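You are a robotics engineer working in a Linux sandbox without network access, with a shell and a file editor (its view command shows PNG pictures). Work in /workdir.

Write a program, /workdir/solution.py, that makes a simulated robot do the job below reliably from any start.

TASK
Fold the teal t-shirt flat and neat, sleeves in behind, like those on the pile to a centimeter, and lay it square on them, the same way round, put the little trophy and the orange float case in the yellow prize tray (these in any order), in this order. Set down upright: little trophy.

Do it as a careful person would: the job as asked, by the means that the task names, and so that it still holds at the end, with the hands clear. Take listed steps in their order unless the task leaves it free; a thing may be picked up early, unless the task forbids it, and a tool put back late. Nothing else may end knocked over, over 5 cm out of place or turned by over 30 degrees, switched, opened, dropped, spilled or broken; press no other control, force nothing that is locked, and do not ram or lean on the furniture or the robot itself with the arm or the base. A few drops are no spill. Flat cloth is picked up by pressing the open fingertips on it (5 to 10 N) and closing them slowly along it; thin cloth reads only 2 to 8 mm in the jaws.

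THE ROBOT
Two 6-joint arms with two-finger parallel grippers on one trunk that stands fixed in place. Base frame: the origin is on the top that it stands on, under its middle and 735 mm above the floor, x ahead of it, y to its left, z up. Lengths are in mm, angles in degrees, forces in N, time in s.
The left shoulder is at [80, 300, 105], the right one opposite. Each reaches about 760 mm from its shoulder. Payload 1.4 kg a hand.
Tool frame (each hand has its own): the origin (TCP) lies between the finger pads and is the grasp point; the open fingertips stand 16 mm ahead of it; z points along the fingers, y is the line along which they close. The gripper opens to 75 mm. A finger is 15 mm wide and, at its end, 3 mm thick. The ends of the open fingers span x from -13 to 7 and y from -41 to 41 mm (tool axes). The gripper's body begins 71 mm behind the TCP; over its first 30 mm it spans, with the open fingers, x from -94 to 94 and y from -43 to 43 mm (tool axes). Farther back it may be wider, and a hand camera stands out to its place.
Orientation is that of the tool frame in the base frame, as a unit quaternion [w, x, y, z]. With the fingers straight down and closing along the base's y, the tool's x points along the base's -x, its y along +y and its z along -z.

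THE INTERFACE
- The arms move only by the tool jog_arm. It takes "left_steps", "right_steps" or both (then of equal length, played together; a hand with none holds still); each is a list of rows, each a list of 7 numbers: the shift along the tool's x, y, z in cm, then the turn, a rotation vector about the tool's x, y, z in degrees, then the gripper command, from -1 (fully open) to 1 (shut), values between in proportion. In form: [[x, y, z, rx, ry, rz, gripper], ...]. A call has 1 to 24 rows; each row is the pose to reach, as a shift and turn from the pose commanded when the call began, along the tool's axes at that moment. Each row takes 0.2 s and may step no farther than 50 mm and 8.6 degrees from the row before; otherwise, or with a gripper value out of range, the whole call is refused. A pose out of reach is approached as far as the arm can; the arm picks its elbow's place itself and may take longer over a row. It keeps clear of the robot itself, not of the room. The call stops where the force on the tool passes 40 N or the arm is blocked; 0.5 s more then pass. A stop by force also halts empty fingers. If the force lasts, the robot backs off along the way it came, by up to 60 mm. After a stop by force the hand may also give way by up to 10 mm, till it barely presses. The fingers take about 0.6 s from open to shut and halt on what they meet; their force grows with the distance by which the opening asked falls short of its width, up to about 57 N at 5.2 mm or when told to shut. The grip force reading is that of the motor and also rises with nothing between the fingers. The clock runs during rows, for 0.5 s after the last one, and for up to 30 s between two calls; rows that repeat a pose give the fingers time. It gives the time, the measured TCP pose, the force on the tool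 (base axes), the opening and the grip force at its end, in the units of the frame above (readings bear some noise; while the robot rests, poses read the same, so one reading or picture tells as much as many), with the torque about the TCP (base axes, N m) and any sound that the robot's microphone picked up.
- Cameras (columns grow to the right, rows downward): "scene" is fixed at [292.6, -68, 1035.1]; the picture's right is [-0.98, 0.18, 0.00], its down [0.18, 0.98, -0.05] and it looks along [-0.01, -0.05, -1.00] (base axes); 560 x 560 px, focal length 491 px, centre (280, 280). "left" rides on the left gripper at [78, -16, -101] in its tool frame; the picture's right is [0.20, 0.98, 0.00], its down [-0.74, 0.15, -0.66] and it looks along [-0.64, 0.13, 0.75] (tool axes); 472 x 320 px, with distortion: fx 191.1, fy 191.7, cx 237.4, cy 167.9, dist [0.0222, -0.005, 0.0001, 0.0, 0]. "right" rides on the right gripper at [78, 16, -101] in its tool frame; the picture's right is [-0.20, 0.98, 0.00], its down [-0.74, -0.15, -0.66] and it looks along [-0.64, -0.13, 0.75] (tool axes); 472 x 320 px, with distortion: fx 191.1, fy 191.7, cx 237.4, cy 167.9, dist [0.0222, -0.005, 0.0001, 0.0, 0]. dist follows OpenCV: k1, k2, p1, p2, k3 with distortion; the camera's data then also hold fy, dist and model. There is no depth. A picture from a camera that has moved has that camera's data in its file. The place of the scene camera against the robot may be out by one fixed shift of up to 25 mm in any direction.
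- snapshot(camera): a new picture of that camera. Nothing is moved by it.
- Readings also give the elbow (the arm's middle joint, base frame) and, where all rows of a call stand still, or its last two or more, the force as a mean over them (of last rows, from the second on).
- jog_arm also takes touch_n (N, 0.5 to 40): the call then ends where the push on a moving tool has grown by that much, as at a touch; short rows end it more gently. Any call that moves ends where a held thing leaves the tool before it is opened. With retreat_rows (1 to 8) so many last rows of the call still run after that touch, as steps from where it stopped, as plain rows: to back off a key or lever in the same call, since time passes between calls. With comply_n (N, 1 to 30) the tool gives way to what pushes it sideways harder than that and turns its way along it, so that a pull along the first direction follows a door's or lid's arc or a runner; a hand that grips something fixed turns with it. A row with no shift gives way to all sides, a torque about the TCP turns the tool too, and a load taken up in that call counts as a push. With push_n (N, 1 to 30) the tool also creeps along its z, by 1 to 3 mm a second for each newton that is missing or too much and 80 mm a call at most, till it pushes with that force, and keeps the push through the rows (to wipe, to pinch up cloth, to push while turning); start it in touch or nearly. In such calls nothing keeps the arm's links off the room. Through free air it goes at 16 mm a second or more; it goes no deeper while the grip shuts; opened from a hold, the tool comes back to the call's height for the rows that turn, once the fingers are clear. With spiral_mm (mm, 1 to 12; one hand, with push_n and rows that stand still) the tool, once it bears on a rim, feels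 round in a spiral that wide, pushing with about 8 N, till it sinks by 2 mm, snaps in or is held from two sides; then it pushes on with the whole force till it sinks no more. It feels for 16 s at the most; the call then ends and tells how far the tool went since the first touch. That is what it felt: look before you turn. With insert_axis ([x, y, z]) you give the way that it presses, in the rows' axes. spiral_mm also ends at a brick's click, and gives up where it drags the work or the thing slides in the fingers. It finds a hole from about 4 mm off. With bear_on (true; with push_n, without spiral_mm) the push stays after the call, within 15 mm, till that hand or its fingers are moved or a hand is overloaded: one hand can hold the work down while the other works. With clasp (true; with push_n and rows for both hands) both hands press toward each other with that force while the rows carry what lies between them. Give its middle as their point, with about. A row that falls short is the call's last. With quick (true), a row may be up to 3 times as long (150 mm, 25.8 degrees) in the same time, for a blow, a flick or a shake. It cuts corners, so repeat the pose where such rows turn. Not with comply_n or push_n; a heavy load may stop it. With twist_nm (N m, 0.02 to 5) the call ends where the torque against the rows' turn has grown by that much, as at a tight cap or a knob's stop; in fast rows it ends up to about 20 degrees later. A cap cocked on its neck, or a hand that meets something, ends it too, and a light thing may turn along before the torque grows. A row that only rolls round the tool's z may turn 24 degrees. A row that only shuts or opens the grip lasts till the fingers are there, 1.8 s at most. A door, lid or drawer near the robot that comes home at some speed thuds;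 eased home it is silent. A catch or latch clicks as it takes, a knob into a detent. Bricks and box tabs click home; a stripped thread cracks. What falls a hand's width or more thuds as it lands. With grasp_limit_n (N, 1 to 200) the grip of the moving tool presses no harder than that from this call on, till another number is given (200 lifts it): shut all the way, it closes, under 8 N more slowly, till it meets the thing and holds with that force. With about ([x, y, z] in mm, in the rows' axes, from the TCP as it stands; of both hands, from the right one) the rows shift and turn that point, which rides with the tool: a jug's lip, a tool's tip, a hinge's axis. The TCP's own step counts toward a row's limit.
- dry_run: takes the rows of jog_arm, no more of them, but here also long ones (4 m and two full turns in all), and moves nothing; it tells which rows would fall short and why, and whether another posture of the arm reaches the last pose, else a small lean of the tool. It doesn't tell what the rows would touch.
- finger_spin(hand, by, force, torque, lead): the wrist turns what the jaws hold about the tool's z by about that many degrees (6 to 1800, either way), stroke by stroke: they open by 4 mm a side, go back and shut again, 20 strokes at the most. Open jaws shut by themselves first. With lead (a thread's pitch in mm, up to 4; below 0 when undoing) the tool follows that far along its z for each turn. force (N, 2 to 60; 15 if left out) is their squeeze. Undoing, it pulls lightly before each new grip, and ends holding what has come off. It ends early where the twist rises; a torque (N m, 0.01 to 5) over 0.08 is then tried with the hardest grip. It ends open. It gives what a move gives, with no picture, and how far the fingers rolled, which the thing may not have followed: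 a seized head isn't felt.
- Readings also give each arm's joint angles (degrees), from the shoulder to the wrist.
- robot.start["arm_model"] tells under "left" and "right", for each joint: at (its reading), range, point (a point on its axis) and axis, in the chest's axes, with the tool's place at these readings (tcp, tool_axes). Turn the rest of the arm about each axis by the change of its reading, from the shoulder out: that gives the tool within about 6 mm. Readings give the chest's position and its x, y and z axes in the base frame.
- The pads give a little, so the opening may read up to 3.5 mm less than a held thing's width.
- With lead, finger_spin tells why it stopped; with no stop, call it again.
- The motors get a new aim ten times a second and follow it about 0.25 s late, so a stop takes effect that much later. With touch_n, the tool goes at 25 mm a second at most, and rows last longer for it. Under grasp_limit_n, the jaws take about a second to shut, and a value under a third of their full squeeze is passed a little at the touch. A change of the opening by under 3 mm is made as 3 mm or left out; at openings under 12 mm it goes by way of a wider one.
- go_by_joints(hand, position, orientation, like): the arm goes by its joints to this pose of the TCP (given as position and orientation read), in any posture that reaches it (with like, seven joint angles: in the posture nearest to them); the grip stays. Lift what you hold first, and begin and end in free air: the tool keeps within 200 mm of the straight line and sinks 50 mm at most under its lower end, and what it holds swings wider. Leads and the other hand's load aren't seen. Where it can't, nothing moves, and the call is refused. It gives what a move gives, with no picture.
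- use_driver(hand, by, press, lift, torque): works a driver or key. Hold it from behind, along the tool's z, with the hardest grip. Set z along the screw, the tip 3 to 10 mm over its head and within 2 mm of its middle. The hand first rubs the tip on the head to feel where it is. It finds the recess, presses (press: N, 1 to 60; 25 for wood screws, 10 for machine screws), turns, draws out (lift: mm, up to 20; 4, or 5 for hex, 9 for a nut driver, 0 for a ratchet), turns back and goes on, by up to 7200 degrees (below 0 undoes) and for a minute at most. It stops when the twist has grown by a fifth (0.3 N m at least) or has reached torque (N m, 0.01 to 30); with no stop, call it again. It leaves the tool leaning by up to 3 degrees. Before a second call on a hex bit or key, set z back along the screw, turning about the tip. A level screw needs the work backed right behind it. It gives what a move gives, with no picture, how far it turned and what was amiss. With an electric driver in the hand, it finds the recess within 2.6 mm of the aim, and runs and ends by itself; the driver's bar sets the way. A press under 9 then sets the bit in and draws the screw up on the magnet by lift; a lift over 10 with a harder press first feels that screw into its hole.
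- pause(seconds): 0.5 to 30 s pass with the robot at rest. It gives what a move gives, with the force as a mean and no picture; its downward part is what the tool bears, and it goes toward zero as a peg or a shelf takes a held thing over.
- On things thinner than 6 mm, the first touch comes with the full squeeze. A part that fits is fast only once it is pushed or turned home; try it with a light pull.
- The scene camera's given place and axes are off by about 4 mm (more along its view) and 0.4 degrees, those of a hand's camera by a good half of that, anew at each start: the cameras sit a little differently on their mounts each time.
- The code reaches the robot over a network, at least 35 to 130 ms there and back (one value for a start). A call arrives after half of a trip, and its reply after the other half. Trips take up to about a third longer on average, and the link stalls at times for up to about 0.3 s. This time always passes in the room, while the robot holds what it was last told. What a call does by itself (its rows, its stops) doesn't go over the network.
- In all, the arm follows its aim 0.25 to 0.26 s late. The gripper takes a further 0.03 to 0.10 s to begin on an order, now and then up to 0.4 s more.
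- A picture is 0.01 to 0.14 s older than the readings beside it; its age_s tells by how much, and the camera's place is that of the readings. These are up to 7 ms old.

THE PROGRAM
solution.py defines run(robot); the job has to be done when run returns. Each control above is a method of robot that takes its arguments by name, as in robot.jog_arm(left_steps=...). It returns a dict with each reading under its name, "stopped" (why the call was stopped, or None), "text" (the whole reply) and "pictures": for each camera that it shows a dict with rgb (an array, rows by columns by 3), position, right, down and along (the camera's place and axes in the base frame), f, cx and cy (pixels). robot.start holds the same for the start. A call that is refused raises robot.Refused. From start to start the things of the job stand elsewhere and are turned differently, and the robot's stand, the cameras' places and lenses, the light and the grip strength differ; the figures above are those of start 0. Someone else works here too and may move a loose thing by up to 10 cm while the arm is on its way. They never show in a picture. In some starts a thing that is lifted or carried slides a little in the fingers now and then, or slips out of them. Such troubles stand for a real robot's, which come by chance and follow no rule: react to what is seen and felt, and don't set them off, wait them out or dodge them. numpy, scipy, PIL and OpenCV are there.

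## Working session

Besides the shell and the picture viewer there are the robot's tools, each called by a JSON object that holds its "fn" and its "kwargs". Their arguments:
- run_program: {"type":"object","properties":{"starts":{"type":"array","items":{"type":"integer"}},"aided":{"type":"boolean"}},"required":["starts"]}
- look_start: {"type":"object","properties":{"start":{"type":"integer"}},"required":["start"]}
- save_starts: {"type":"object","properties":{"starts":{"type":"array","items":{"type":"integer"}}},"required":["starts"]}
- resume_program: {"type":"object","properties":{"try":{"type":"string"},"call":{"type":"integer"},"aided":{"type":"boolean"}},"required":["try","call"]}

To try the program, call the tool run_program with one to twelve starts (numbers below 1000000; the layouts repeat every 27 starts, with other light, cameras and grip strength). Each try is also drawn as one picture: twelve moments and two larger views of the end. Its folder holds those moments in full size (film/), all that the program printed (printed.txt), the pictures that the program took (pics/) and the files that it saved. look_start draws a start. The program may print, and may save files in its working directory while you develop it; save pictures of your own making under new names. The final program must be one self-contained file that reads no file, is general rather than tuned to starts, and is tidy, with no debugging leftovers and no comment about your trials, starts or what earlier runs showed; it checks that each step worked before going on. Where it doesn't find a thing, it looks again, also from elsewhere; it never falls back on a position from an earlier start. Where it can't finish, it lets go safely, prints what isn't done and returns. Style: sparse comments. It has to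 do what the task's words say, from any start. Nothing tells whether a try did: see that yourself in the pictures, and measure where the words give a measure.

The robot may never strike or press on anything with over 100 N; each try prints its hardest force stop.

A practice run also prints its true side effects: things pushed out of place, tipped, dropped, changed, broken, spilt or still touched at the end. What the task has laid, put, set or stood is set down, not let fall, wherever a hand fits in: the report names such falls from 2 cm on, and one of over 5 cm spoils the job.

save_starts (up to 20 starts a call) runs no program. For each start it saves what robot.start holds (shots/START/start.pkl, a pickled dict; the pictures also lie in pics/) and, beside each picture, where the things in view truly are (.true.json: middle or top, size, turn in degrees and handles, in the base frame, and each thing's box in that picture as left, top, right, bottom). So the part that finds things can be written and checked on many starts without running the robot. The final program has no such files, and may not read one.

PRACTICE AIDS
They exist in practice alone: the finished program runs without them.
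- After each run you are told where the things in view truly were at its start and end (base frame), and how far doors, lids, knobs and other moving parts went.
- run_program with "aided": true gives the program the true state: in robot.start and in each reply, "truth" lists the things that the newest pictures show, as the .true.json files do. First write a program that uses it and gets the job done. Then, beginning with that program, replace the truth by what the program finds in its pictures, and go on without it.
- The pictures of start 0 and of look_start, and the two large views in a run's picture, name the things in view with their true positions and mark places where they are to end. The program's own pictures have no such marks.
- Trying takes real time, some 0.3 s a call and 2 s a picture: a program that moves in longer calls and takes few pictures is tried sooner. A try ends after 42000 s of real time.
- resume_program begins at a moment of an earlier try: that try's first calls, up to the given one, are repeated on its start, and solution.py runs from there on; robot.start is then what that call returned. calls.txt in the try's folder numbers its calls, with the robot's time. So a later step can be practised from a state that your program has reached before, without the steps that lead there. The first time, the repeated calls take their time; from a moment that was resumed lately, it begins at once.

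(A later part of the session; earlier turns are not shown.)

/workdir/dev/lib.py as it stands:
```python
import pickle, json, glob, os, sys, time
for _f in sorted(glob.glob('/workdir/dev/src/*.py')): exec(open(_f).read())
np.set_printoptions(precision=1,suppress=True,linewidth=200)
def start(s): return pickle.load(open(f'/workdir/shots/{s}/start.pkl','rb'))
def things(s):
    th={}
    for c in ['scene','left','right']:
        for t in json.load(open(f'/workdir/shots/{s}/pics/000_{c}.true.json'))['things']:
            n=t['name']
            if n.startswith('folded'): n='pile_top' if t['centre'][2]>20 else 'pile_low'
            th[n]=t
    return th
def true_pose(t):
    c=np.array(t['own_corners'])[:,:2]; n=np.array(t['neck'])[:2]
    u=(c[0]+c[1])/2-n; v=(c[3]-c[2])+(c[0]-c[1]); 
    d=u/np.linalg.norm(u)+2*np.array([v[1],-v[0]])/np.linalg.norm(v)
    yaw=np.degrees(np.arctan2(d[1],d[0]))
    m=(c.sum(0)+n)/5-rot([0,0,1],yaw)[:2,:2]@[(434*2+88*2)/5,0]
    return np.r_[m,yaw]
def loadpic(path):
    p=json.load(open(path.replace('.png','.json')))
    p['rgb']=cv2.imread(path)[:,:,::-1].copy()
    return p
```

```bash
cd /workdir; cat dev/src/e_fold.py
```

```text
EDGE, NORMAL = edge_points(OUTLINE, 6)
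SLEEVE_TIP, HEM_CORNER = HALF[8], HALF[11]
HALF_STRIP, FOLD_Z = 91.5, (5, 8)
P = dict(apex=(95, 48), endz=(22, 24), lines=(100, 103, 92, 96), pull=1, end=474, top=66, lean=35, lift=135, along=6, slack=14, press=3, roll=80, corner=(17, 30))  #D

# Where the open fingers come down, their axes and opening, their way while closing, and the way farther into the cloth.
Pinch = namedtuple('Pinch', 'xy R gap shift deeper')


def hover(bot, aims):
    """Brings the fingertips exactly over their places on the cloth."""
    for arm, aim in aims.items():
        if np.linalg.norm(arm.aim.tip - aim.tip) > 60:
            bot.travel(arm, aim.tip + 65 * Z, aim.R)
    for height in (34, 22, 17):
        bot.move({arm: [aim.shifted(height * Z)] for arm, aim in aims.items()})
        if bot.trim(aims) < 2 and height < 30:
            break


def touch_down(bot, aims):
    hover(bot, aims)
    bot.move({arm: [aim.shifted(6 * Z), aim.but(press=2.5)] for arm, aim in aims.items()})
    for arm in aims:
        arm.aim = arm.aim.but(tip=with_z(arm.aim.tip, bot.where(arm)[0][2]))


def rise(bot, arms, height=55):
    bot.move({arm: [arm.aim.shifted(z * Z, press=0) for z in (2, 18, height)] for arm in arms})


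def slide(bot, pose, goal, spots, z):
    """Presses lightly on the cloth at each arm's spot and slides it to the goal."""
    aims, ways = {}, {}
    for arm, uv in spots.items():
        for farther in range(0, 100, 10):
            a, b = (with_z(placed(at, np.add(uv, [farther, 0])), z) for at in (pose, goal))
            far = max((a, b), key=arm.distance)
            aims[arm] = Aim(a, upright(arm, far + 20 * Z, roll=-0.6 * bearing(far[:2] - arm.base) * (uv[0] < 150)), 30, 0)
            if not any(arm.cramped(tip, aims[arm].R) for tip in (a, b)):
                break
        ways[arm] = (b - a) * (1 + 7 / (np.linalg.norm(b - a) + 3))
    touch_down(bot, aims)
    bot.move({arm: [arm.aim.but(press=3.5), arm.aim.shifted(way, press=3.5)] for arm, way in ways.items()}, step=20)
    rise(bot, spots)
    bot.park(*spots)


def shut_along(bot, shifts, press):
    k = int(max(arm.aim.gap for arm in shifts) / 7)
    bot.move({arm: [arm.aim.shifted(with_z(shift, 0) * i / k, gap=arm.aim.gap * (1 - i / k), press=press) for i in [*range(k + 1), k]]
              for arm, shift in shifts.items()})


def pinch(bot, pinches, z=0.0, least=0.8):
    """Pinches up the cloth with each hand, and tells where its two fingertips came down."""
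    touched, left = {}, pinches
    for attempt in range(4):
        touch_down(bot, {arm: Aim(with_z(p.xy + 5 * attempt * p.deeper, z), p.R, p.gap, 0) for arm, p in left.items()})
        for arm, p in left.items():
            tip, R = bot.where(arm)
            touched[arm] = tip[:2] + np.outer([1, -1], R[:2, 1]) * p.gap / 2
        shut_along(bot, {arm: p.shift for arm, p in left.items()}, 6 + attempt)
        log('gaps', [bot.opening(a) for a in left])  #D
        left = {arm: p for arm, p in left.items() if bot.opening(arm) < least}
        if not left:
            return touched
        for arm in left: peek(bot, arm, 'miss')  #D
        bot.move({arm: [arm.aim.shifted(3 * Z, gap=p.gap, press=0), arm.aim.shifted(25 * Z, gap=p.gap, press=0)] for arm, p in left.items()})
    raise Trouble('the cloth could not be pinched up')


def check_held(bot, arms):
    if any(bot.opening(arm) < 0.4 for arm in arms):
        raise Trouble('the cloth slipped out of the fingers')


def let_go(bot, ways, gap):
    """Opens the hands and draws them out along their ways, which strokes the pinched cloth flat."""
    bot.move({arm: [arm.aim.shifted(with_z(way * share, z), gap=gap) for share, z in ((0, 1), (0, 2), (1, 7), (1, 25), (1, 60))]
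              for arm, way in ways.items()}, step=30)
    views = [bot.look(arm) for arm in ways]
    bot.park(*ways)
    return views


class Shirt:
    """The t-shirt on the table: its pose, and those of its edges that lie still."""

    def __init__(self, pose):
        self.pose, self.points, self.normals = pose, EDGE, NORMAL
        self.half = {1: None, -1: None}

    def track(self, view, guess=None, least=0.25):
        guess = self.pose if guess is None else guess
        self.pose, share = fit_pose([view], guess, self.points, self.normals, 3)
        log('track', self.pose, round(share, 2))  #D
        if FAKE: self.pose, share = np.array(guess, float), 1  #D
        if share < least:
            raise Trouble('the t-shirt does not lie as it should')

    def lift_side(self, side):
        keep = self.points[:, 1] * side < 60
        self.points, self.normals = self.points[keep], self.normals[keep]

    def add_fold(self, views, side):
        us = np.arange(20.0, 426, 6)
        vs = side_line(views, self.pose, us, side * (HALF_STRIP + 4), FOLD_Z, 30)
        if FAKE: vs = us * 0 + side * 92  #D
        seen = np.isfinite(vs)
        log('fold', side, vs[::6])  #D
        if seen.mean() < 0.5:
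            raise Trouble('a side did not fold in')
        self.points = np.vstack([self.points, np.c_[us, vs][seen]])
        self.normals = np.vstack([self.normals, np.tile([0, side], (seen.sum(), 1))])
        self.half[side] = side * np.interp(np.arange(437), us[seen], vs[seen])


def folding_place(bot, shirt, side, things):
    """Where both hands reach a side of the t-shirt best, with the cloth clear of all else, and what that costs."""
    arm, other = bot.arms[::side]
    edge = shirt.points[::2]
    best = np.inf, None
    for x in range(60, 140, 5):
        for y in range(-100, 101, 5):
            goal = np.array([x, y, 0.0])
            gap = clearance(placed(goal, edge), things)
            cost = (0.5 * max(0, other.distance(placed(goal, [424, 154 * side])) - 595) + 0.03 * np.linalg.norm(goal[:2] - shirt.pose[:2])
                    + max(0, 145 - arm.distance(placed(goal, SLEEVE_TIP * [1, side]))) + 2.5 * max(0, 14 - gap) + 0.05 * abs(y))
            if cost < best[0]:
                best = cost, goal
    return best


def fold_side(bot, shirt, side):
    """Lays one side with its sleeve over the back: the near hand takes the sleeve, the far one the hem."""
    arm, other = bot.arms[::side]

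    def spot(u, v):
        return placed(shirt.pose, [u, v * side])

    out, corner = unit(shirt.pose[2] + 103 * side), unit(shirt.pose[2] + 45 * side)
    inset, gap = P['corner'] if side > 0 else (17, 30)
    sleeve, hem = spot(*SLEEVE_TIP) - 9 * out, spot(*HEM_CORNER) - inset * corner
    touched = pinch(bot, {other: Pinch(hem, upright(other, with_z(hem, 10), tilt=38), gap, np.zeros(2), -corner),
                          arm: Pinch(sleeve, upright(arm, with_z(sleeve, 20), closing=bearing(out)), 28, -14 * out, -out)})
    grips = {hand: min(local(shirt.pose, tips) * [1, side], key=lambda uv: uv[1]) for hand, tips in touched.items()}
    starts = {hand: hand.aim.but(press=0) for hand in grips}
    begins = {hand: local(shirt.pose, hand.aim.tip) * [1, side] for hand in grips}
    second = shirt.half[-side] is not None
    ends = {arm: 2 * P['lines'][second] - grips[arm][1], other: 2 * P['lines'][2 + (side > 0)] - grips[other][1]}
    log('grips', grips[arm], grips[other])  #D
    shirt.lift_side(side)

    def at(hand, t):
        """The hands rise and sink about as far as they advance, so that the cloth isn't pulled along the table."""
        (u, v), start, k = begins[hand], starts[hand], hand is other
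        share = max(0, t - 0.18) / 0.82 if k else t
        gone, left = (v - ends[hand]) * share, (v - ends[hand]) * (1 - share)
        z = min(start.tip[2] + 3 + 8 * min(1, 6 * t) + gone, P['apex'][k], P['endz'][k] + 0.9 * left)
        tip = with_z(spot(u, v - gone), z)
        if k:
            return Aim(tip, rot(start.R[:, 2], (P['roll'] if side > 0 else 80) * side * share) @ start.R, 0, 0)
        return Aim(tip, tilted(arm, tip, rot(Z, -26 * side * t) @ start.R, 30 * min(1, t / 0.75)), 0, 0)

    for part in (range(6), range(6, 11), range(11, 15), range(15, 17)):
        bot.move({hand: [at(hand, k / 16) for k in part] for hand in grips}, step=45)
        check_held(bot, grips)
        view = bot.scene()
        shirt.track(view, least=0.1)
    for attempt in range(3):
        us = np.arange(20.0, 426, 6)
        views = [view, bot.look(other)]
        wide = side * side_line(views, shirt.pose, us, side * (HALF_STRIP + 8), FOLD_Z, 22) - HALF_STRIP
        keep(view, 'S_held'); keep(views[1], other.name[0] + '_held')  #D
        log('held', wide[::6] + HALF_STRIP, np.array([local(shirt.pose, bot.where(h)[0])[1] * side for h in (arm, other)]), np.array([*ends.values()]))  #D
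        excess = {hand: np.nanmedian(wide[near]) if np.isfinite(wide[near]).sum() > 3 else 0.0
                  for hand, near in ((arm, us < 170), (other, (us > 310) & (us < 410)))}
        if attempt == 2 or max(excess.values()) < 2.5 or not P['pull']:
            break
        for hand in grips:
            ends[hand] -= np.clip(2 * excess[hand], 0, 20)
        bot.move({hand: [at(hand, 1).shifted(5 * Z), at(hand, 1)] for hand in grips})
        view = bot.scene()
        shirt.track(view, least=0.1)
    bot.move({hand: [hand.aim.shifted(-7 * Z)] for hand in grips})
    views = let_go(bot, {hand: 12 * unit(shirt.pose[2] - 90 * side) for hand in (other, arm)}, 18)
    view = bot.scene()
    show(bot, 'flap', view); keep(views[0], other.name[0] + '_flap')  #D
    shirt.track(view)
    shirt.add_fold([view, views[0]], side)
    return view


def fold_in_half(bot, shirt, view):
    """Draws the shoulders low over the strip to its hem, so that the sleeves end inside and the front on top."""
    yaw, pinches, corners = shirt.pose[2], {}, {}
    for arm in bot.arms:
        vs = np.arange(8.0, 76, 3)
        off = end_line([view], shirt.pose, -2, vs * arm.side, -1, 3, 30) - np.interp(vs, HALF[:6, 1], HALF[:6, 0])
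        vs = arm.side * side_line([view], shirt.pose, np.arange(20.0, 50, 3), HALF_STRIP * arm.side, FOLD_Z, 30)
        if FAKE: off, vs = np.zeros(9), np.full(9, 91)  #D
        if min(np.isfinite(off).sum(), np.isfinite(vs).sum()) < 3:
            raise Trouble('a shoulder of the t-shirt was not seen')
        corners[arm] = np.array([9 + np.nanmedian(off), arm.side * np.nanmedian(vs)])
        out = unit(yaw + 132 * arm.side)
        pinches[arm] = Pinch(placed(shirt.pose, corners[arm]) - 10 * out, tool_axes(yaw - 138 * arm.side, P['lean']), 38, -19 * out, -out)
    touched = pinch(bot, pinches, z=3, least=1.0)
    grips = {arm: max(local(shirt.pose, tips), key=lambda uv: uv[0]) for arm, tips in touched.items()}
    starts = {arm: local(shirt.pose, arm.aim.tip) for arm in grips}
    shoulders = np.mean([*corners.values()], 0)
    us = np.arange(240, 390)
    middle = np.polyval(np.polyfit(us, (shirt.half[1] - shirt.half[-1])[us] / 2, 1), 400)
    log('corners', *corners.values(), 'grips', *grips.values(), 'middle', middle)  #D

    def at(arm, share, z):
        u, v = starts[arm]
        u += (P['end'] + 2 * (shoulders[0] - 9) - grips[arm][0] - u) * share
        v += 7 * arm.side * min(1, 4 * share) + (middle - shoulders[1]) * share
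        return Aim(with_z(placed(shirt.pose, [u, v]), z), tool_axes(yaw - (138 - 96 * share) * arm.side, P['lean']), 0, 0)

    top = P['top']
    bot.move({arm: [at(arm, *point) for point in ((0, 12), (0.05, 30), (0.22, top - 15), (0.46, top - 5), (0.7, top), (0.89, top))] for arm in grips})
    check_held(bot, grips)
    bot.trim(grips)
    bot.move({arm: [at(arm, *point) for point in ((0.95, top - 10), (0.99, 40), (1, 20))] for arm in grips})
    show(bot, 'halfheld'); state('halfheld', shirt.pose)  #D
    let_go(bot, {arm: 22 * unit(yaw + 48 * arm.side) for arm in grips}, 22)
    show(bot, 'half'); state('half', shirt.pose)  #D
    return np.r_[placed(shirt.pose, [361 + shoulders[0] - 9, middle]), yaw + 180]


def fold(bot, pose, things):
    """Folds the t-shirt on the table, and tells about where the packet lies."""
    shirt = Shirt(pose)
    first = min((1, -1), key=lambda side: folding_place(bot, shirt, side, things)[0])
    for side in (first, -first):
        cost, goal = folding_place(bot, shirt, side, things)
        log('goal', goal, cost)  #D
        arm, other = bot.arms[::side]
        spots = {arm: (50, 125 * side), other: (50, -125 * side)} if side == first else {other: (70, -60 * side), arm: (330, -60 * side)}
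        if np.linalg.norm(goal[:2] - shirt.pose[:2]) > 6:
            slide(bot, shirt.pose, goal, spots, 0 if side == first else 4)
            shirt.track(bot.scene(), goal)
        view = fold_side(bot, shirt, side)
    return fold_in_half(bot, shirt, view)
```

```bash
cd /workdir; cat dev/src/f_stack.py dev/src/g_main.py
```

```text
PACKET_Z = 6, 14


def shove(bot, arm, pose, goal, z=7.0, force=4.0):
    """Presses the open fingers on the packet's middle and slides and turns it to the goal."""
    a, b = with_z(pose, z), with_z(goal, z)
    angle, length = wrapped(goal[2] - pose[2]), np.linalg.norm(b - a)
    # The packet lags behind the hand, in its turn less so while it also slides.
    angle += np.clip(2 * angle, -6, 6) * (1 - 0.8 * min(1, length / 80)) + 0.06 * angle
    b = b + (b - a) * 9 / (length + 4)
    first, last = (bearing(p[:2] - arm.base) for p in (a, b))
    R = rot(Z, (first + last - angle) / 2) @ FINGERS_DOWN
    R = within_reach(arm, max((a, b), key=arm.distance) + 12 * Z, R)
    bot.travel(arm, a + 90 * Z, R)
    bot.move({arm: [Aim(a + 45 * Z, R, 70, 0)]})
    bot.trim([arm])
    bot.move({arm: [Aim(a + 10 * Z, R, 70, 0), Aim(a, R, 70, force - 1)]}, step=15)
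    level = bot.where(arm)[0][2]
    log('shove', arm.name, pose, goal, 'level', level, 'tilt', np.degrees(np.arccos(-R[2, 2])))  #D
    count = int(max(abs(angle) / 7.5, np.linalg.norm(b - a) / 22)) + 1
    bot.move({arm: [Aim(with_z(a + (b - a) * t, level), rot(Z, angle * t) @ R, 70, force) for t in np.linspace(0, 1, count + 1)]})
    rise(bot, [arm], 80)
    bot.park(arm)


def packet_on_table(bot, guess, closely=True):
    """The packet's pose and size, and the pictures of it."""
    views = [bot.scene()]
    keep(views[0], 'S_packet')  #D
    if FAKE: return np.array(guess), np.array([224, 186]), packet_views(bot, guess, 25)  #D
    score, pose = spot_packet(views, guess, 10, 160, 30)
    log('spot', pose, score)  #D
    if score < 0.85 or closely:
        views += packet_views(bot, pose if score > 0.85 else guess, 25)
        score, pose = spot_packet(views, guess, 10, 160, 30)
    if score < 0.5:
        raise Trouble('the folded t-shirt was not found')
    pose, size = measure_packet(views, pose, PACKET_Z)
    log('packet', pose, size, score); state('packet', pose)  #D
    return pose, size, views


def bring_beside(bot, pose, pile, things):
    """Turns the packet the same way round as the pile and slides it to the pile's right."""
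    def move_to(goal, closely):
        shove(bot, min(bot.arms, key=lambda arm: max(arm.distance(pose), arm.distance(goal))), pose, goal)
        return packet_on_table(bot, goal, closely)

    beside = np.r_[placed(pile, [0, -235]), pile[2]]
    spots = np.stack(np.meshgrid(np.arange(220, 380, 10.0), np.arange(-80, 160, 10.0)), -1).reshape(-1, 2)
    room = min(spots, key=lambda xy: 10 * max(0, 170 - clearance(xy, things)) + 0.2 * np.linalg.norm(xy - beside[:2])
               + max(0, min(arm.distance(xy) for arm in bot.arms) - 360))
    pose, size, views = move_to(np.r_[room, pose[2]], False)
    for _ in range(7):
        angle, off = wrapped(beside[2] - pose[2]), local(beside, pose)
        if abs(angle) < 3 and abs(off[0]) < 6 and abs(off[1]) < 15:
            break
        pose, size, views = move_to(beside, True) if abs(angle) < 25 else move_to(np.r_[room, beside[2]], False)
    if abs(wrapped(beside[2] - pose[2])) > 10 or np.linalg.norm(local(beside, pose)) > 30:
        raise Trouble('the folded t-shirt could not be brought to the pile')
    return pose, size, views


def edge_axes(yaw, lean):
    """Closing across the packet, with the fingers leaning toward its middle."""
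    return rot(Z, yaw - 90) @ rot(Y, -lean) @ rot(Z, 90) @ FINGERS_DOWN


def draw_onto_pile(bot, pose, size, pile):
    """Takes the packet by its left edge, lifts that edge over the pile and draws the rest after it."""
    arm, left = bot.left, unit(pose[2] + 90)
    bite, along = 26, P['along']
    edge = placed(pose, [along, size[1] / 2])
    v0, v1, top = local(pile, edge)[1] - bite, size[1] / 2 - bite + P['slack'], P['lift']
    way = [with_z(placed(pile, [along, v]), z) for v, z in
           ((v0, 40), (v0 + 15, 100), (v0 + 55, top), (-30, top + 5), (v1 - 55, top), (v1 - 24, 25 + 0.6 * top), (v1 - 8, 75), (v1, 56))]
    R = within_reach(arm, with_z(edge, 20), edge_axes(pose[2], 20))
    for attempt in range(3):
        xy = edge - (bite + 5 * attempt - 19) * left
        bot.travel(arm, with_z(xy, 90), R)
        for z in (60, 46):
            bot.move({arm: [Aim(with_z(xy, z), R, 38, 0)]})
            bot.trim([arm])
        bot.move({arm: [Aim(with_z(xy, 14), R, 38, 0), Aim(with_z(xy, 5), R, 38, 3)]}, step=15)
        arm.aim = arm.aim.but(tip=with_z(xy, bot.where(arm)[0][2]))
        log('edge down', local(pose, bot.where(arm)[0]), arm.aim.tip[2])  #D
        shut_along(bot, {arm: -19 * left}, 6)
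        peek(bot, arm, 'edge'); show(bot, 'edge'); log('gap', bot.opening(arm), local(pose, bot.where(arm)[0])); state('edge', pose)  #D
        if bot.opening(arm) > 3:
            break
        bot.move({arm: [arm.aim.shifted(3 * Z, gap=38, press=0), arm.aim.shifted(70 * Z, gap=38, press=0)]})
    else:
        raise Trouble('the folded t-shirt could not be gripped')
    aims = [Aim(tip, edge_axes(pile[2], 30) if k else R, 0, 0) for k, tip in enumerate(way)]
    bot.move({arm: aims[:5]}, step=25)
    check_held(bot, [arm])
    peek(bot, arm, 'over'); state('over', pile)  #D
    bot.trim([arm])
    bot.move({arm: aims[5:]}, step=25)
    peek(bot, arm, 'laid'); log('laid', local(pile, bot.where(arm)[0])); state('laid', pile)  #D
    let_go(bot, {arm: 30 * unit(pile[2] + 90)}, 24)


def stack(bot, pose, pile, things):
    pose, size, views = bring_beside(bot, pose, pile, things)
    fish = find_print(views, np.r_[placed(pose, [45, 0]), pose[2]], 22)
    draw_onto_pile(bot, pose, size, pile)
    for attempt in range(3):
        views = packet_views(bot, pile, 70)
        seen = find_print(views, np.r_[placed(pile, [45, 0]), pile[2]], 64)
        state('onpile', pile)  #D
        if fish is None or seen is None:
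            raise Trouble('the print was not seen')
        now = np.r_[placed(seen, local(fish, pose)), seen[2] + pose[2] - fish[2]]
        log('on pile', local(pile, now), now[2] - pile[2], 'fish in packet', local(pose, fish), fish[2] - pose[2])  #D
        try: log('union', *(lambda p, s: (local(pile, p), p[2] - pile[2], s))(*measure_packet(views, pile, (20, 50))))  #D
        except Trouble: pass  #D
        if attempt == 2 or np.abs(local(pile, now)).max() < 3 and abs(now[2] - pile[2]) < 2:
            break
        shove(bot, bot.left, now, pile, 50, P['press'])


CARRY_Z = 40.0


def finger_points(tip, R, gap):
    """Points along the edges of both fingers."""
    edges = np.linspace(FINGER[:4] * [0.8, 0.6, 1] - [0, 0, 3], FINGER[4:], 8).reshape(-1, 3) + [0, gap / 2, 0] - TIP
    return np.vstack([edges, edges * [1, -1, 1]]) @ R.T + tip


def way_around(a, b, obstacle, room=70):
    """The places from a to b, by a detour where the straight line comes too near the obstacle."""
    def nearest(places):
        line = np.vstack([np.linspace(p, q, 30) for p, q in zip([a] + places, places)])
        return np.linalg.norm(line - obstacle, axis=1).min()

    ways = [[b]] + [[obstacle + r * unit(deg), b] for r in (85, 110, 140) for deg in range(0, 360, 20)]
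    room = min(room, *(np.linalg.norm(p - obstacle) - 2 for p in (a, b)))
    return min(ways, key=lambda way: 20 * max(0, room - nearest(way)) + np.linalg.norm(np.diff([a] + way, axis=0), axis=1).sum())


def choose_grasp(arm, name, pose, others):
    """The axes and the width for gripping a small thing low down, leaning as little as may be."""
    tip, options = with_z(pose, 2), []
    outward = bearing(tip[:2] - arm.base)
    for quarter in range(4):
        heading, width = pose[2] + 90 * quarter, SIZES[name][1 - quarter % 2]
        for lean in range(0, 51, 3) if abs(wrapped(heading - outward)) < 100 else []:
            R = tool_axes(heading, lean)
            if arm.reaches(tip + (CARRY_Z + 6) * Z, R) and not arm.cramped(tip, R):
                room = clearance(finger_points(tip, R, width + 24), others)
                options.append((lean + 0.4 * width + 0.1 * abs(wrapped(heading - outward)) + 5 * max(0, 10 - room), R, width))
                break
    if not options:
        raise Trouble(f'the {name} is out of reach')
    return min(options, key=lambda option: option[0])[1:]


def look_closely(bot, arm, name, near, floor=0.0):
    view = bot.look(arm)
    pose, fit = locate([view], name, near, 110, floor)
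    keep(view, 'r_close_' + name.split()[-1]); log('close', name, pose, round(fit, 2), 'true', truth_of(name))  #D
    if FAKE: return np.array(near)  #D
    if fit < LEAST_FIT[name]:
        raise Trouble(f'the {name} is not where it was')
    return pose


def pick(bot, arm, name, pose, others):
    """Grips a small thing low down and lifts it; tells where the fingers were and how wide it is."""
    for _ in range(5):
        R, width = choose_grasp(arm, name, pose, others)
        gap = min(75, width + 30)
        if np.linalg.norm(arm.aim.tip[:2] - pose[:2]) > 1 and arm.aim.tip[2] < 80:
            bot.move({arm: [arm.aim.but(tip=with_z(arm.aim.tip, 85))]})
        bot.travel(arm, with_z(pose, 85), R)
        bot.move({arm: [arm.aim.but(gap=gap)] * 2})
        seen = look_closely(bot, arm, name, pose)
        moved, pose = np.linalg.norm(seen[:2] - pose[:2]), seen
        if moved > 15:
            continue
        R, width = choose_grasp(arm, name, pose, others)
        gap = min(75, width + 30)
        for z in (64, 36):
            bot.move({arm: [Aim(with_z(pose, z), R, gap, 0)]})
            bot.trim([arm])
        seen = look_closely(bot, arm, name, pose)
        moved, pose = np.linalg.norm(seen[:2] - pose[:2]), seen
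        if moved < 8:
            break
    else:
        raise Trouble(f'the {name} did not stay in its place')
    bot.move({arm: [Aim(with_z(pose, 18), R, gap, 0)]})
    bot.trim([arm])
    bot.move({arm: [Aim(with_z(pose, 5), R, gap, 0), Aim(with_z(pose, 2), R, gap, 1.5)]})
    grip = Aim(with_z(pose, bot.where(arm)[0][2] + 1), R, gap, 0)
    bot.move({arm: [grip]})
    for _ in range(4):
        before = bot.opening(arm)
        bot.move({arm: [grip.but(gap=0)] * 4}, grasp_limit_n=20)
        if before - bot.opening(arm) < 1:
            break
    grip = grip.but(tip=with_z(pose, bot.where(arm)[0][2]), gap=0)
    log('grip', name, grip.tip, 'gap', bot.opening(arm), 'tilt', np.degrees(np.arccos(-R[2, 2])))  #D
    if FAKE: bot.read[arm.name + '_finger_gap'] = width  #D
    if not width - 4.5 < bot.opening(arm) < width + 3:
        raise Trouble(f'the {name} was not gripped squarely')
    bot.move({arm: [grip.shifted(10 * Z), grip.shifted(CARRY_Z * Z)]}, step=15)
    return grip, width


def choose_slot(arm, name, grip, width, tray, others):
    """Where in the tray to set a thing down, and the hand's axes there."""
    inside = np.array(SIZES[TRAY][:2]) / 2 - 4
    length = sum(SIZES[name][:2]) - width
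    body = block(length, width, 0, SIZES[name][2]) @ rot(Z, bearing(grip.R[:2, 1]) + 90).T
    fingers = finger_points(grip.tip[2] * Z, grip.R, width + 10)
    options = []
    for angle in range(-180, 180, 10):
        shape = np.vstack([body, fingers]) @ rot(Z, angle).T + TRAY_FLOOR * Z
        for along in (-34, -28, -22, 22, 28, 34):
            slot = with_z(placed(tray, [0, along]), 0)
            points = shape + slot
            room = min((inside - np.abs(local(tray, points[points[:, 2] < 31]))).min(), clearance(points, others))
            off = abs(wrapped(bearing(grip.R[:2, 1]) + angle - 90 - bearing(slot[:2] - arm.base)))
            options.append((0.05 * off - min(room, 11) - 0.03 * abs(along) - 0.01 * arm.distance(slot) * (name == TROPHY), room, slot, angle))
    for _, room, slot, angle in sorted(options, key=lambda option: option[0]):
        R = rot(Z, angle) @ grip.R
        if room > 2 and not arm.cramped(slot, R) and all(arm.reaches(slot + z * Z, R) for z in (5, CARRY_Z + 6)):
            return slot, R
    raise Trouble(f'no place for the {name} was found in the tray')


def put_in_tray(bot, name, found):
    arm, tray = bot.right, found[TRAY]
    others = [(found[other], SIZES[other]) for other in found if other not in (name, TRAY)]
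    grip, width = pick(bot, arm, name, found[name], others + [(tray, SIZES[TRAY])])
    for _ in range(4):
        slot, R = choose_slot(arm, name, grip, width, tray, others)
        start, goal = arm.aim, Aim(with_z(slot, grip.tip[2] + CARRY_Z), R, 0, 0)
        places = way_around(start.tip[:2], slot[:2], found[TROPHY][:2]) if name == CASE and TROPHY in found else [slot]
        bot.move({arm: [start.toward(goal, (k + 1) / len(places)).but(tip=with_z(xy, goal.tip[2])) for k, xy in enumerate(places)]}, step=30)
        if FAKE: bot.read[arm.name + '_finger_gap'] = width  #D
        if abs(bot.opening(arm) - width) > 6:
            raise Trouble(f'the {name} slipped out of the fingers')
        seen, fit = locate([bot.look(arm), bot.scene()], TRAY, tray, 110)
        peek(bot, arm, 'tray'); log('tray', seen, fit, 'true', truth_of(TRAY), 'slot', local(truth_of(TRAY), slot))  #D
        if fit < LEAST_FIT[TRAY] or np.linalg.norm(seen[:2] - tray[:2]) < 8:
            break
        tray = seen
    for z in (CARRY_Z - 4, 16):
        bot.trim([arm])
        bot.move({arm: [goal.but(tip=with_z(slot, grip.tip[2] + z))]})
    bot.move({arm: [goal.but(tip=with_z(slot, grip.tip[2] + TRAY_FLOOR + 3)), goal.but(tip=with_z(slot, grip.tip[2] + TRAY_FLOOR - 1), press=2)]}, step=6)
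    rest = goal.but(tip=with_z(slot, bot.where(arm)[0][2] + 1))
    log('set', bot.where(arm)[0] - with_z(slot, grip.tip[2]), bot.opening(arm))  #D
    bot.move({arm: [rest, rest.but(gap=width + 8), rest.but(gap=width + 8)]})
    bot.move({arm: [rest.shifted(z * Z, gap=width + wider) for z, wider in ((6, 10), (14, 16), (40, 16), (85, 16))]}, step=25)
    peek(bot, arm, 'set')  #D
    bot.park(arm)


def in_tray(found, name):
    return name in found and TRAY in found and np.all(np.abs(local(found[TRAY], found[name])) < np.array(SIZES[TRAY][:2]) / 2 - 15)


def fill_tray(bot):
    for attempt in range(8):
        found = survey(bot)
        left = [name for name in (TROPHY, CASE) if not in_tray(found, name)]
        if FAKE: left = [TROPHY, CASE][attempt:]  #D
        ready = [name for name in left if name in found and TRAY in found]
        if attempt == 7 or not ready:
            break
        try:
            put_in_tray(bot, min(ready, key=lambda name: bot.right.distance(found[name])), found)
        except Trouble as trouble:
            log('trouble', trouble)  #D
            withdraw(bot, 60)
    if left:
        raise Trouble('not seen standing in the tray: ' + ', '.join(left))


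def withdraw(bot, gap):
    """Sets down what the hands hold, opens them and takes them away."""
    for arm in bot.arms:
        for _ in range(2):
            try:
                bot.adopt(arm, arm.aim.gap)
                if arm.aim.tip[2] < 190:
                    wide = max(gap, bot.opening(arm))
                    bot.move({arm: [arm.aim.shifted(z * Z, gap=wide) for z in (1, 2, 3, max(10, 95 - arm.aim.tip[2]))]})
                bot.park(arm)
                break
            except (Trouble, bot.robot.Refused):
                continue


def do_shirt(bot):
    pose = calibrate(bot)
    save_cal(bot)  #D
    pile = find_pile(bot, pose)
    pole = [(np.array([0, 0, deg]), (92, 38, 999)) for deg in range(0, 180, 45)]
    things = [(at, SIZES[name]) for name, at in survey(bot).items()] + pole + [(pile, PILE_SIZE + [6, 16, 0])]
    stack(bot, fold(bot, pose, things), pile, things)


def run(robot):
    P.update(**eval(variant(robot)))  #D
    bot = Bot(robot)
    for job, step in (('the t-shirt', do_shirt), ('the prize tray', fill_tray)):
        try:
            step(bot)
        except (Trouble, robot.Refused) as trouble:
            print(f'Not done, {job}: {trouble}')
            withdraw(bot, 30)
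```

```bash
cd /workdir; cat dev/dbg.py dev/build.py dev/sh.py dev/zz.py; ls runs
```

```text
import json, os, pickle, time
np.set_printoptions(precision=1, suppress=True, linewidth=200)
T0 = time.time()
LAST = {}


def log(*a):
    with open('log.txt', 'a') as f:
        print(f'[{time.time() - T0:.0f}]', *a, file=f)


_check = Bot.check
def check(self, arms):
    for arm in arms:
        tip, R = self.where(arm)
        log(f" t={self.read['t']:.1f} {arm.name[0]} aim={arm.aim[0]} d={tip - arm.aim[0]} dr={turn_vector(R @ arm.aim.R.T)} F={np.array(self.read[arm.name + '_ft_force'])} gap={self.opening(arm)} gf={self.read[arm.name + '_gripper_force']}", self.read['stopped'] or '')
        with open('joints.txt', 'a') as f:
            print(json.dumps([arm.name, arm.asked[2].tolist(), self.joints(arm).tolist(), self.read[arm.name + '_ft_force'], tip.tolist(), arm.aim[0].tolist(), self.read[arm.name + '_moment']]), file=f)
    if self.read['stopped'] or 'reach' in self.read['text'] or 'short' in self.read['text']:
        log([l for l in self.read['text'].split('\n') if 'reach' in l or 'stop' in l or 'short' in l])
    _check(self, arms)
Bot.check = check


def snapshot(self, camera):
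    r = self.robot.snapshot(camera=camera)
    LAST['truth'] = r.get('truth', [])
    for t in LAST['truth']:
        if 'centre' in t: LAST.setdefault('all', {})[t['name'] + str(t['name'].startswith('folded') and t['centre'][2] > 20)] = t
    return View(r['pictures'][camera])
Bot.snapshot = snapshot


def keep(view, tag):
    LAST['k'] = LAST.get('k', 0) + 1
    os.makedirs('v', exist_ok=True)
    name = f"v/{LAST['k']:02d}_{tag}"
    cv2.imwrite(name + '.png', view.rgb[:, :, ::-1])
    pickle.dump(dict(pos=view.pos, R=view.R, f=view.f, c=view.c, k=view.k, truth=LAST.get('truth'), all=LAST.get('all'), free=view.free > 0), open(name + '.pkl', 'wb'))
    log('pic', name)
    return view


def true_shirt():
    return [t for t in LAST['truth'] if t['name'] == 'teal t-shirt'][0]


def show(bot, tag, view=None):
    keep(view or bot.scene(), 'S_' + tag)
    try:
        t = true_shirt()
        log(tag, {k: t[k] for k in t if k not in ('name', 'box', 'corners')})
    except IndexError:
        pass


def peek(bot, arm, tag):
    keep(bot.look(arm), arm.name[0] + '_' + tag)


def true_frame(side):
    t = true_shirt()
    k = 0 if side > 0 else 1
    seen = np.array([t['neck'], t['own_corners'][k], t['own_corners'][3 - k]])[:, :2]
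    model = np.array([(0, 0), (434, 166.5 * side), (88, 252 * side)])
    return least_squares(lambda x: (placed(x, model) - seen).ravel(), np.r_[seen[0], 0]).x


def variant(robot):
    return VAR.get(round(float(robot.start['pictures']['scene']['f']), 1), '{}')


def save_cal(bot):
    pickle.dump((bot.scene_error, bot.left.errors, bot.right.errors), open('cal.pkl', 'wb'))
    log('cal', bot.scene_error, bot.left.errors, bot.right.errors)


FAKE = os.environ.get('FAKE')


def resume(robot, start, cal):
    first = robot.start
    robot.start = pickle.load(open(f'/workdir/shots/{start}/start.pkl', 'rb'))
    bot = Bot(robot)
    if not FAKE:
        bot.scene_error, bot.left.errors, bot.right.errors = pickle.load(open(f'/workdir/runs/{cal}/cal.pkl', 'rb'))
    bot.read = robot.pause(seconds=0.5)
    for arm in bot.arms:
        bot.adopt(arm, 30)
        bot.park(arm)
    return bot


def nth():
    """How many tries have been made since the build."""
    return 0 if FAKE else max(int(d[:3]) for d in os.listdir('/workdir/runs') if os.path.exists(f'/workdir/runs/{d}/printed.txt')) - BUILT - 1


def truth_of(name):
    t = [t for t in LAST.get('all', {}).values() if t['name'] == name]
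    if not t: return np.full(3, np.nan)
    t = max(t, key=lambda t: t['centre'][2])
    return np.r_[t['centre'][:2], t.get('yaw', 0)]


def true_pile():
    return truth_of('folded teal t-shirt') - [0, 0, 90]


def state(tag, frame):
    a = LAST.get('all', {})
    if 'teal t-shirtFalse' in a:
        t = a['teal t-shirtFalse']
        log('STATE', tag, 'centre', local(frame, t['centre']), 'neck', local(frame, t['neck']), 'top', t['top_z'], 'corners', local(frame, np.array(t['own_corners'])).ravel(),
            'pile', *[np.r_[local(frame, a[k]['centre']), a[k]['yaw'] - 90 - frame[2]] for k in ('folded teal t-shirtTrue', 'folded teal t-shirtFalse') if k in a])
import os, sys, pickle, glob, re
# build.py final | build.py [experiment.py] start:variant ...
src=''.join(open(f).read() for f in sorted(glob.glob('/workdir/dev/src/*.py')))
args=sys.argv[1:]
if args==['final']:
    src=''.join(l for l in src.splitlines(True) if not l.rstrip().endswith('#D'))
    src=re.sub(r'\n{4,}','\n\n\n',src)
else:
    exp=open(args.pop(0)).read() if args and args[0].endswith('.py') else ''
    table={}
    for a in args:
        s,v=a.split(':',1)
        st=pickle.load(open(f'/workdir/shots/{s}/start.pkl','rb'))
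        k=round(float(st['pictures']['scene']['f']),1); assert k not in table
        table[k]=v
    src+=open('/workdir/dev/dbg.py').read()+f'\nVAR={table}\nBUILT={max(int(d[:3]) for d in os.listdir("/workdir/runs"))}\n'+exp
compile(src,'solution.py','exec')
open('/workdir/solution.py','w').write(src)
# sh.py x0,x1,y0,y1,res,z COLS files : like vw.py, with whole hand pictures
import sys; _a=sys.argv; sys.argv=_a[:1]
exec(open('/workdir/dev/vw.py').read())
a=[float(x) for x in _a[1].split(',')]
sheet([label(ortho(loadv(f),*a) if '_S_' in f else cv2.imread(f)[:260,40:432].copy(),f) for f in _a[3:] if f.endswith('png')],int(_a[2]))
# zz.py COLS files : the middle of hand pictures
import sys; _a=sys.argv; sys.argv=_a[:1]
exec(open('/workdir/dev/vw.py').read())
sheet([label(cv2.imread(f)[10:190,135:345].copy(),f) for f in _a[2:] if f.endswith('png')],int(_a[1]))
002_start1
004_start24
005_start21
005_start22
005_start3
005_start9
006_start14
006_start16
006_start21
006_start22
006_start24
006_start3
006_start7
006_start9
007_start17
007_start23
007_start5
008_start1
008_start21
008_start5
009_start17
009_start21
009_start5
010_start14
010_start17
010_start21
010_start23
010_start3
010_start5
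011_start3
012_start14
013_start21
014_start21
015_start21
016_start21
017_start21
018_start21
019_start21
020_start21
021_start21
022_start0
022_start12
022_start15
022_start16
022_start2
022_start20
022_start22
022_start25
022_start26
022_start6
022_start7
022_start9
023_start22
024_start22
```

```bash
cd /workdir; cat dev/vw.py; cat /tmp/pl.py; ls runs/022_start22/v | head -60; cat dev/fake.py
```

```text
# vw.py x0,x1,y0,y1,res,z COLS files(v/*.png)  -> dev/o.png ; scene pictures are drawn from above
exec(open('/workdir/dev/lib.py').read())
def loadv(f):
    d=pickle.load(open(f[:-4]+'.pkl','rb'))
    v=View(dict(rgb=cv2.imread(f)[:,:,::-1].copy(),position=d['pos'],right=d['R'][:,0],down=d['R'][:,1],along=d['R'][:,2],f=d['f'][0],fy=d['f'][1],cx=d['c'][0]+.5,cy=d['c'][1]+.5,dist=d['k']))
    v.truth=d['truth']
    if '_S_' not in f: v.free[235:]=0
    return v
def ortho(v,x0,x1,y0,y1,res,z=2):
    im=v.top_view(v.rgb,np.arange(x1,x0,-res),np.arange(y1,y0,-res),z)[0][:,:,::-1].copy()
    for x in range(int(np.ceil(x0/50))*50,int(x1),50):
        for y in range(int(np.ceil(y0/50))*50,int(y1),50):
            im[min(int((x1-x)/res),im.shape[0]-1),min(int((y1-y)/res),im.shape[1]-1)]=(0,0,255) if x%100==0 and y%100==0 else (255,255,255)
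    for x in range(int(np.ceil(x0/100))*100,int(x1),100): cv2.putText(im,str(x),(0,int((x1-x)/res)+4),0,0.35,(0,0,255))
    for y in range(int(np.ceil(y0/100))*100,int(y1),100): cv2.putText(im,str(y),(int((y1-y)/res)-10,im.shape[0]-3),0,0.35,(0,0,255))
    return im
def sheet(ims,cols,out='/workdir/dev/o.png'):
    h=max(i.shape[0] for i in ims); w=max(i.shape[1] for i in ims)
    ims=[cv2.copyMakeBorder(i,0,h-i.shape[0],0,w-i.shape[1],0) for i in ims]
    while len(ims)%cols: ims.append(np.zeros_like(ims[0]))
    cv2.imwrite(out,np.vstack([np.hstack(ims[i:i+cols]) for i in range(0,len(ims),cols)]))
def label(im,f):
    cv2.putText(im,f.split('/')[-3].split('_')[1]+' '+os.path.basename(f)[:-4],(28,12),0,0.42,(0,255,255),1); return im
if __name__=='__main__' and len(sys.argv)>3:
    a=[float(x) for x in sys.argv[1].split(',')]; ims=[]
    for f in [f for f in sys.argv[3:] if f.endswith("png")]:
        if '_S_' in f: im=ortho(loadv(f),*a)
        else: im=cv2.imread(f)[0:230,105:385].copy()
        ims.append(label(im,f))
    sheet(ims,int(sys.argv[2]))
import pickle,glob,sys,numpy as np
np.set_printoptions(precision=1,suppress=True,linewidth=200)
for r in sys.argv[1:]:
    last=None
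    for f in sorted(glob.glob(f'/workdir/runs/{r}/v/*.pkl')):
        d=pickle.load(open(f,'rb'))
        row=[np.r_[t['centre'],t['yaw']] for t in d['truth'] or [] if t['name'].startswith('folded')]
        if row and str(row)!=last: print(r,f.split('/')[-1][:-4].ljust(14),*row); last=str(row)
01_S_survey.pkl
01_S_survey.png
02_l_first.pkl
02_l_first.png
03_l_pile.pkl
03_l_pile.png
04_l_pile.pkl
04_l_pile.png
05_l_pile.pkl
05_l_pile.png
06_S_held.pkl
06_S_held.png
07_l_held.pkl
07_l_held.png
08_r_held.pkl
08_r_held.png
09_S_flap.pkl
09_S_flap.png
10_S_held.pkl
10_S_held.png
11_r_held.pkl
11_r_held.png
12_l_held.pkl
12_l_held.png
13_S_held.pkl
13_S_held.png
14_S_held.pkl
14_S_held.png
15_S_flap.pkl
15_S_flap.png
16_S_halfheld.pkl
16_S_halfheld.png
17_S_packet.pkl
17_S_packet.png
18_S_packet.pkl
18_S_packet.png
19_S_packet.pkl
19_S_packet.png
20_S_packet.pkl
20_S_packet.png
21_S_packet.pkl
21_S_packet.png
22_S_packet.pkl
22_S_packet.png
23_S_packet.pkl
23_S_packet.png
24_S_laid.pkl
24_S_laid.png
25_l_laid.pkl
25_l_laid.png
26_S_onpile.pkl
26_S_onpile.png
27_l_pile.pkl
27_l_pile.png
28_l_pile.pkl
28_l_pile.png
29_l_pile.pkl
29_l_pile.png
30_S_survey.pkl
30_S_survey.png
# runs solution.py against a kinematic stand-in (pictures are rendered teal outlines) to catch plain bugs
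import sys,os; exec(open('/workdir/dev/lib.py').read())
os.environ['FAKE']='1'
_t=open('/workdir/dev/t8.py').read(); exec(_t[_t.index('def segs'):_t.index("if __name__")])
class Refused(Exception): pass
class Fake:
    Refused=Refused
    def __init__(s,n):
        s.start=start(n); s.th=things(n); s.pose=true_pose(s.th['teal t-shirt']); s.r=dict(s.start); s.arm={h:Arm(s.start,h) for h in('left','right')}
        s.cmd={h:(np.array(s.r[h+'_position']),from_quat(s.r[h+'_orientation'])) for h in s.arm}; s.c0=dict(s.cmd); s.r['stopped']=None; s.r['text']=''; s.calls=0
    def set(s,h,p,R,g=None):
        s.cmd[h]=(p,R); p=p.copy(); p[2]=max(p[2],-R[2,2]*16)
        q,ok=s.arm[h].inverse(p,R,np.array(s.r[h+'_joint angles'])[Arm.JOINTS])
        if not ok: q,ok=s.arm[h].inverse(p,R)
        if not ok: print('FAKE: unreachable',h,p)
        a=np.zeros(7); a[Arm.JOINTS]=q; s.r=dict(s.r); s.r.update({h+'_position':p.tolist(),h+'_orientation':to_quat(R),h+'_joint angles':a.tolist()})
        if g is not None: s.r[h+'_finger_gap']=max(3.5,37.5*(1-g))
    def go_by_joints(s,hand,position,orientation,like=None):
        s.calls+=1; s.r['t']+=1.2; s.set(hand,np.array(position),from_quat(orientation)); return s.r
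    def jog_arm(s,**kw):
        s.calls+=1
        for h in s.arm:
            rows=kw.get(h+'_steps')
            if not rows: continue
            assert 1<=len(rows)<=24; p0,R0=s.cmd[h]; pp,Rp=p0,R0; k=3 if kw.get('quick') else 1
            for r in rows:
                p,R=p0+R0@np.array(r[:3])*10,R0@turn(np.array(r[3:6]))
                if np.linalg.norm(p-pp)>50*k or np.linalg.norm(turn_vector(R@Rp.T))>8.6*k: raise Refused(f'step {np.linalg.norm(p-pp)} {np.linalg.norm(turn_vector(R@Rp.T))}')
                pp,Rp=p,R; s.set(h,p,R,r[6])
            s.r['t']+=.2*len(rows)+.5
        s.clash(); return s.r
    def clash(s):
        q={h:np.array(s.r[h+'_joint angles'])[Arm.JOINTS] for h in s.arm}
        n=near(s.arm['left'],q['left'],s.arm['right'],q['right'],1)[0]
        if n[0]<112: print('FAKE near',s.calls,n,np.round(s.cmd['left'][0]),np.round(s.cmd['right'][0]))
    def pause(s,seconds): return s.r
    def snapshot(s,camera):
        pic=dict(s.start['pictures'][camera])
        if camera!='scene':
            p0,R0=s.c0[camera]; p,R=np.array(s.r[camera+'_position']),from_quat(s.r[camera+'_orientation']); Q=R@R0.T
            pic['position']=p+Q@(np.array(pic['position'])-p0)
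            for k in('right','down','along'): pic[k]=Q@np.array(pic[k])
            v=View(pic); h,w=v.light.shape; uv=np.stack(np.meshgrid(np.arange(w),np.arange(h)),-1)
            g=local(s.pose,v.ground(uv,2)).astype(np.float32)
            m=np.full((1200,1200,3),150,np.uint8); cv2.fillPoly(m,[np.round((OUTLINE+600)*16).astype(np.int32)],(50,130,135),cv2.LINE_AA,4)
            pic['rgb']=cv2.remap(m,g[...,0]+600,g[...,1]+600,cv2.INTER_LINEAR,borderMode=cv2.BORDER_REPLICATE)
        return dict(pictures={camera:pic},truth=list(s.th.values()))
if __name__=='__main__':
    for n in sys.argv[1:]:
        os.makedirs('/tmp/fake',exist_ok=True); os.chdir('/tmp/fake'); os.system('rm -rf log.txt v')
        g={}; exec(open('/workdir/solution.py').read(),g); f=Fake(int(n)); g['run'](f)
        print(n,'calls',f.calls,'t',round(f.r['t'])); os.system("grep -v ' t=\\|pic \\|centre' log.txt | cut -c1-150")
```

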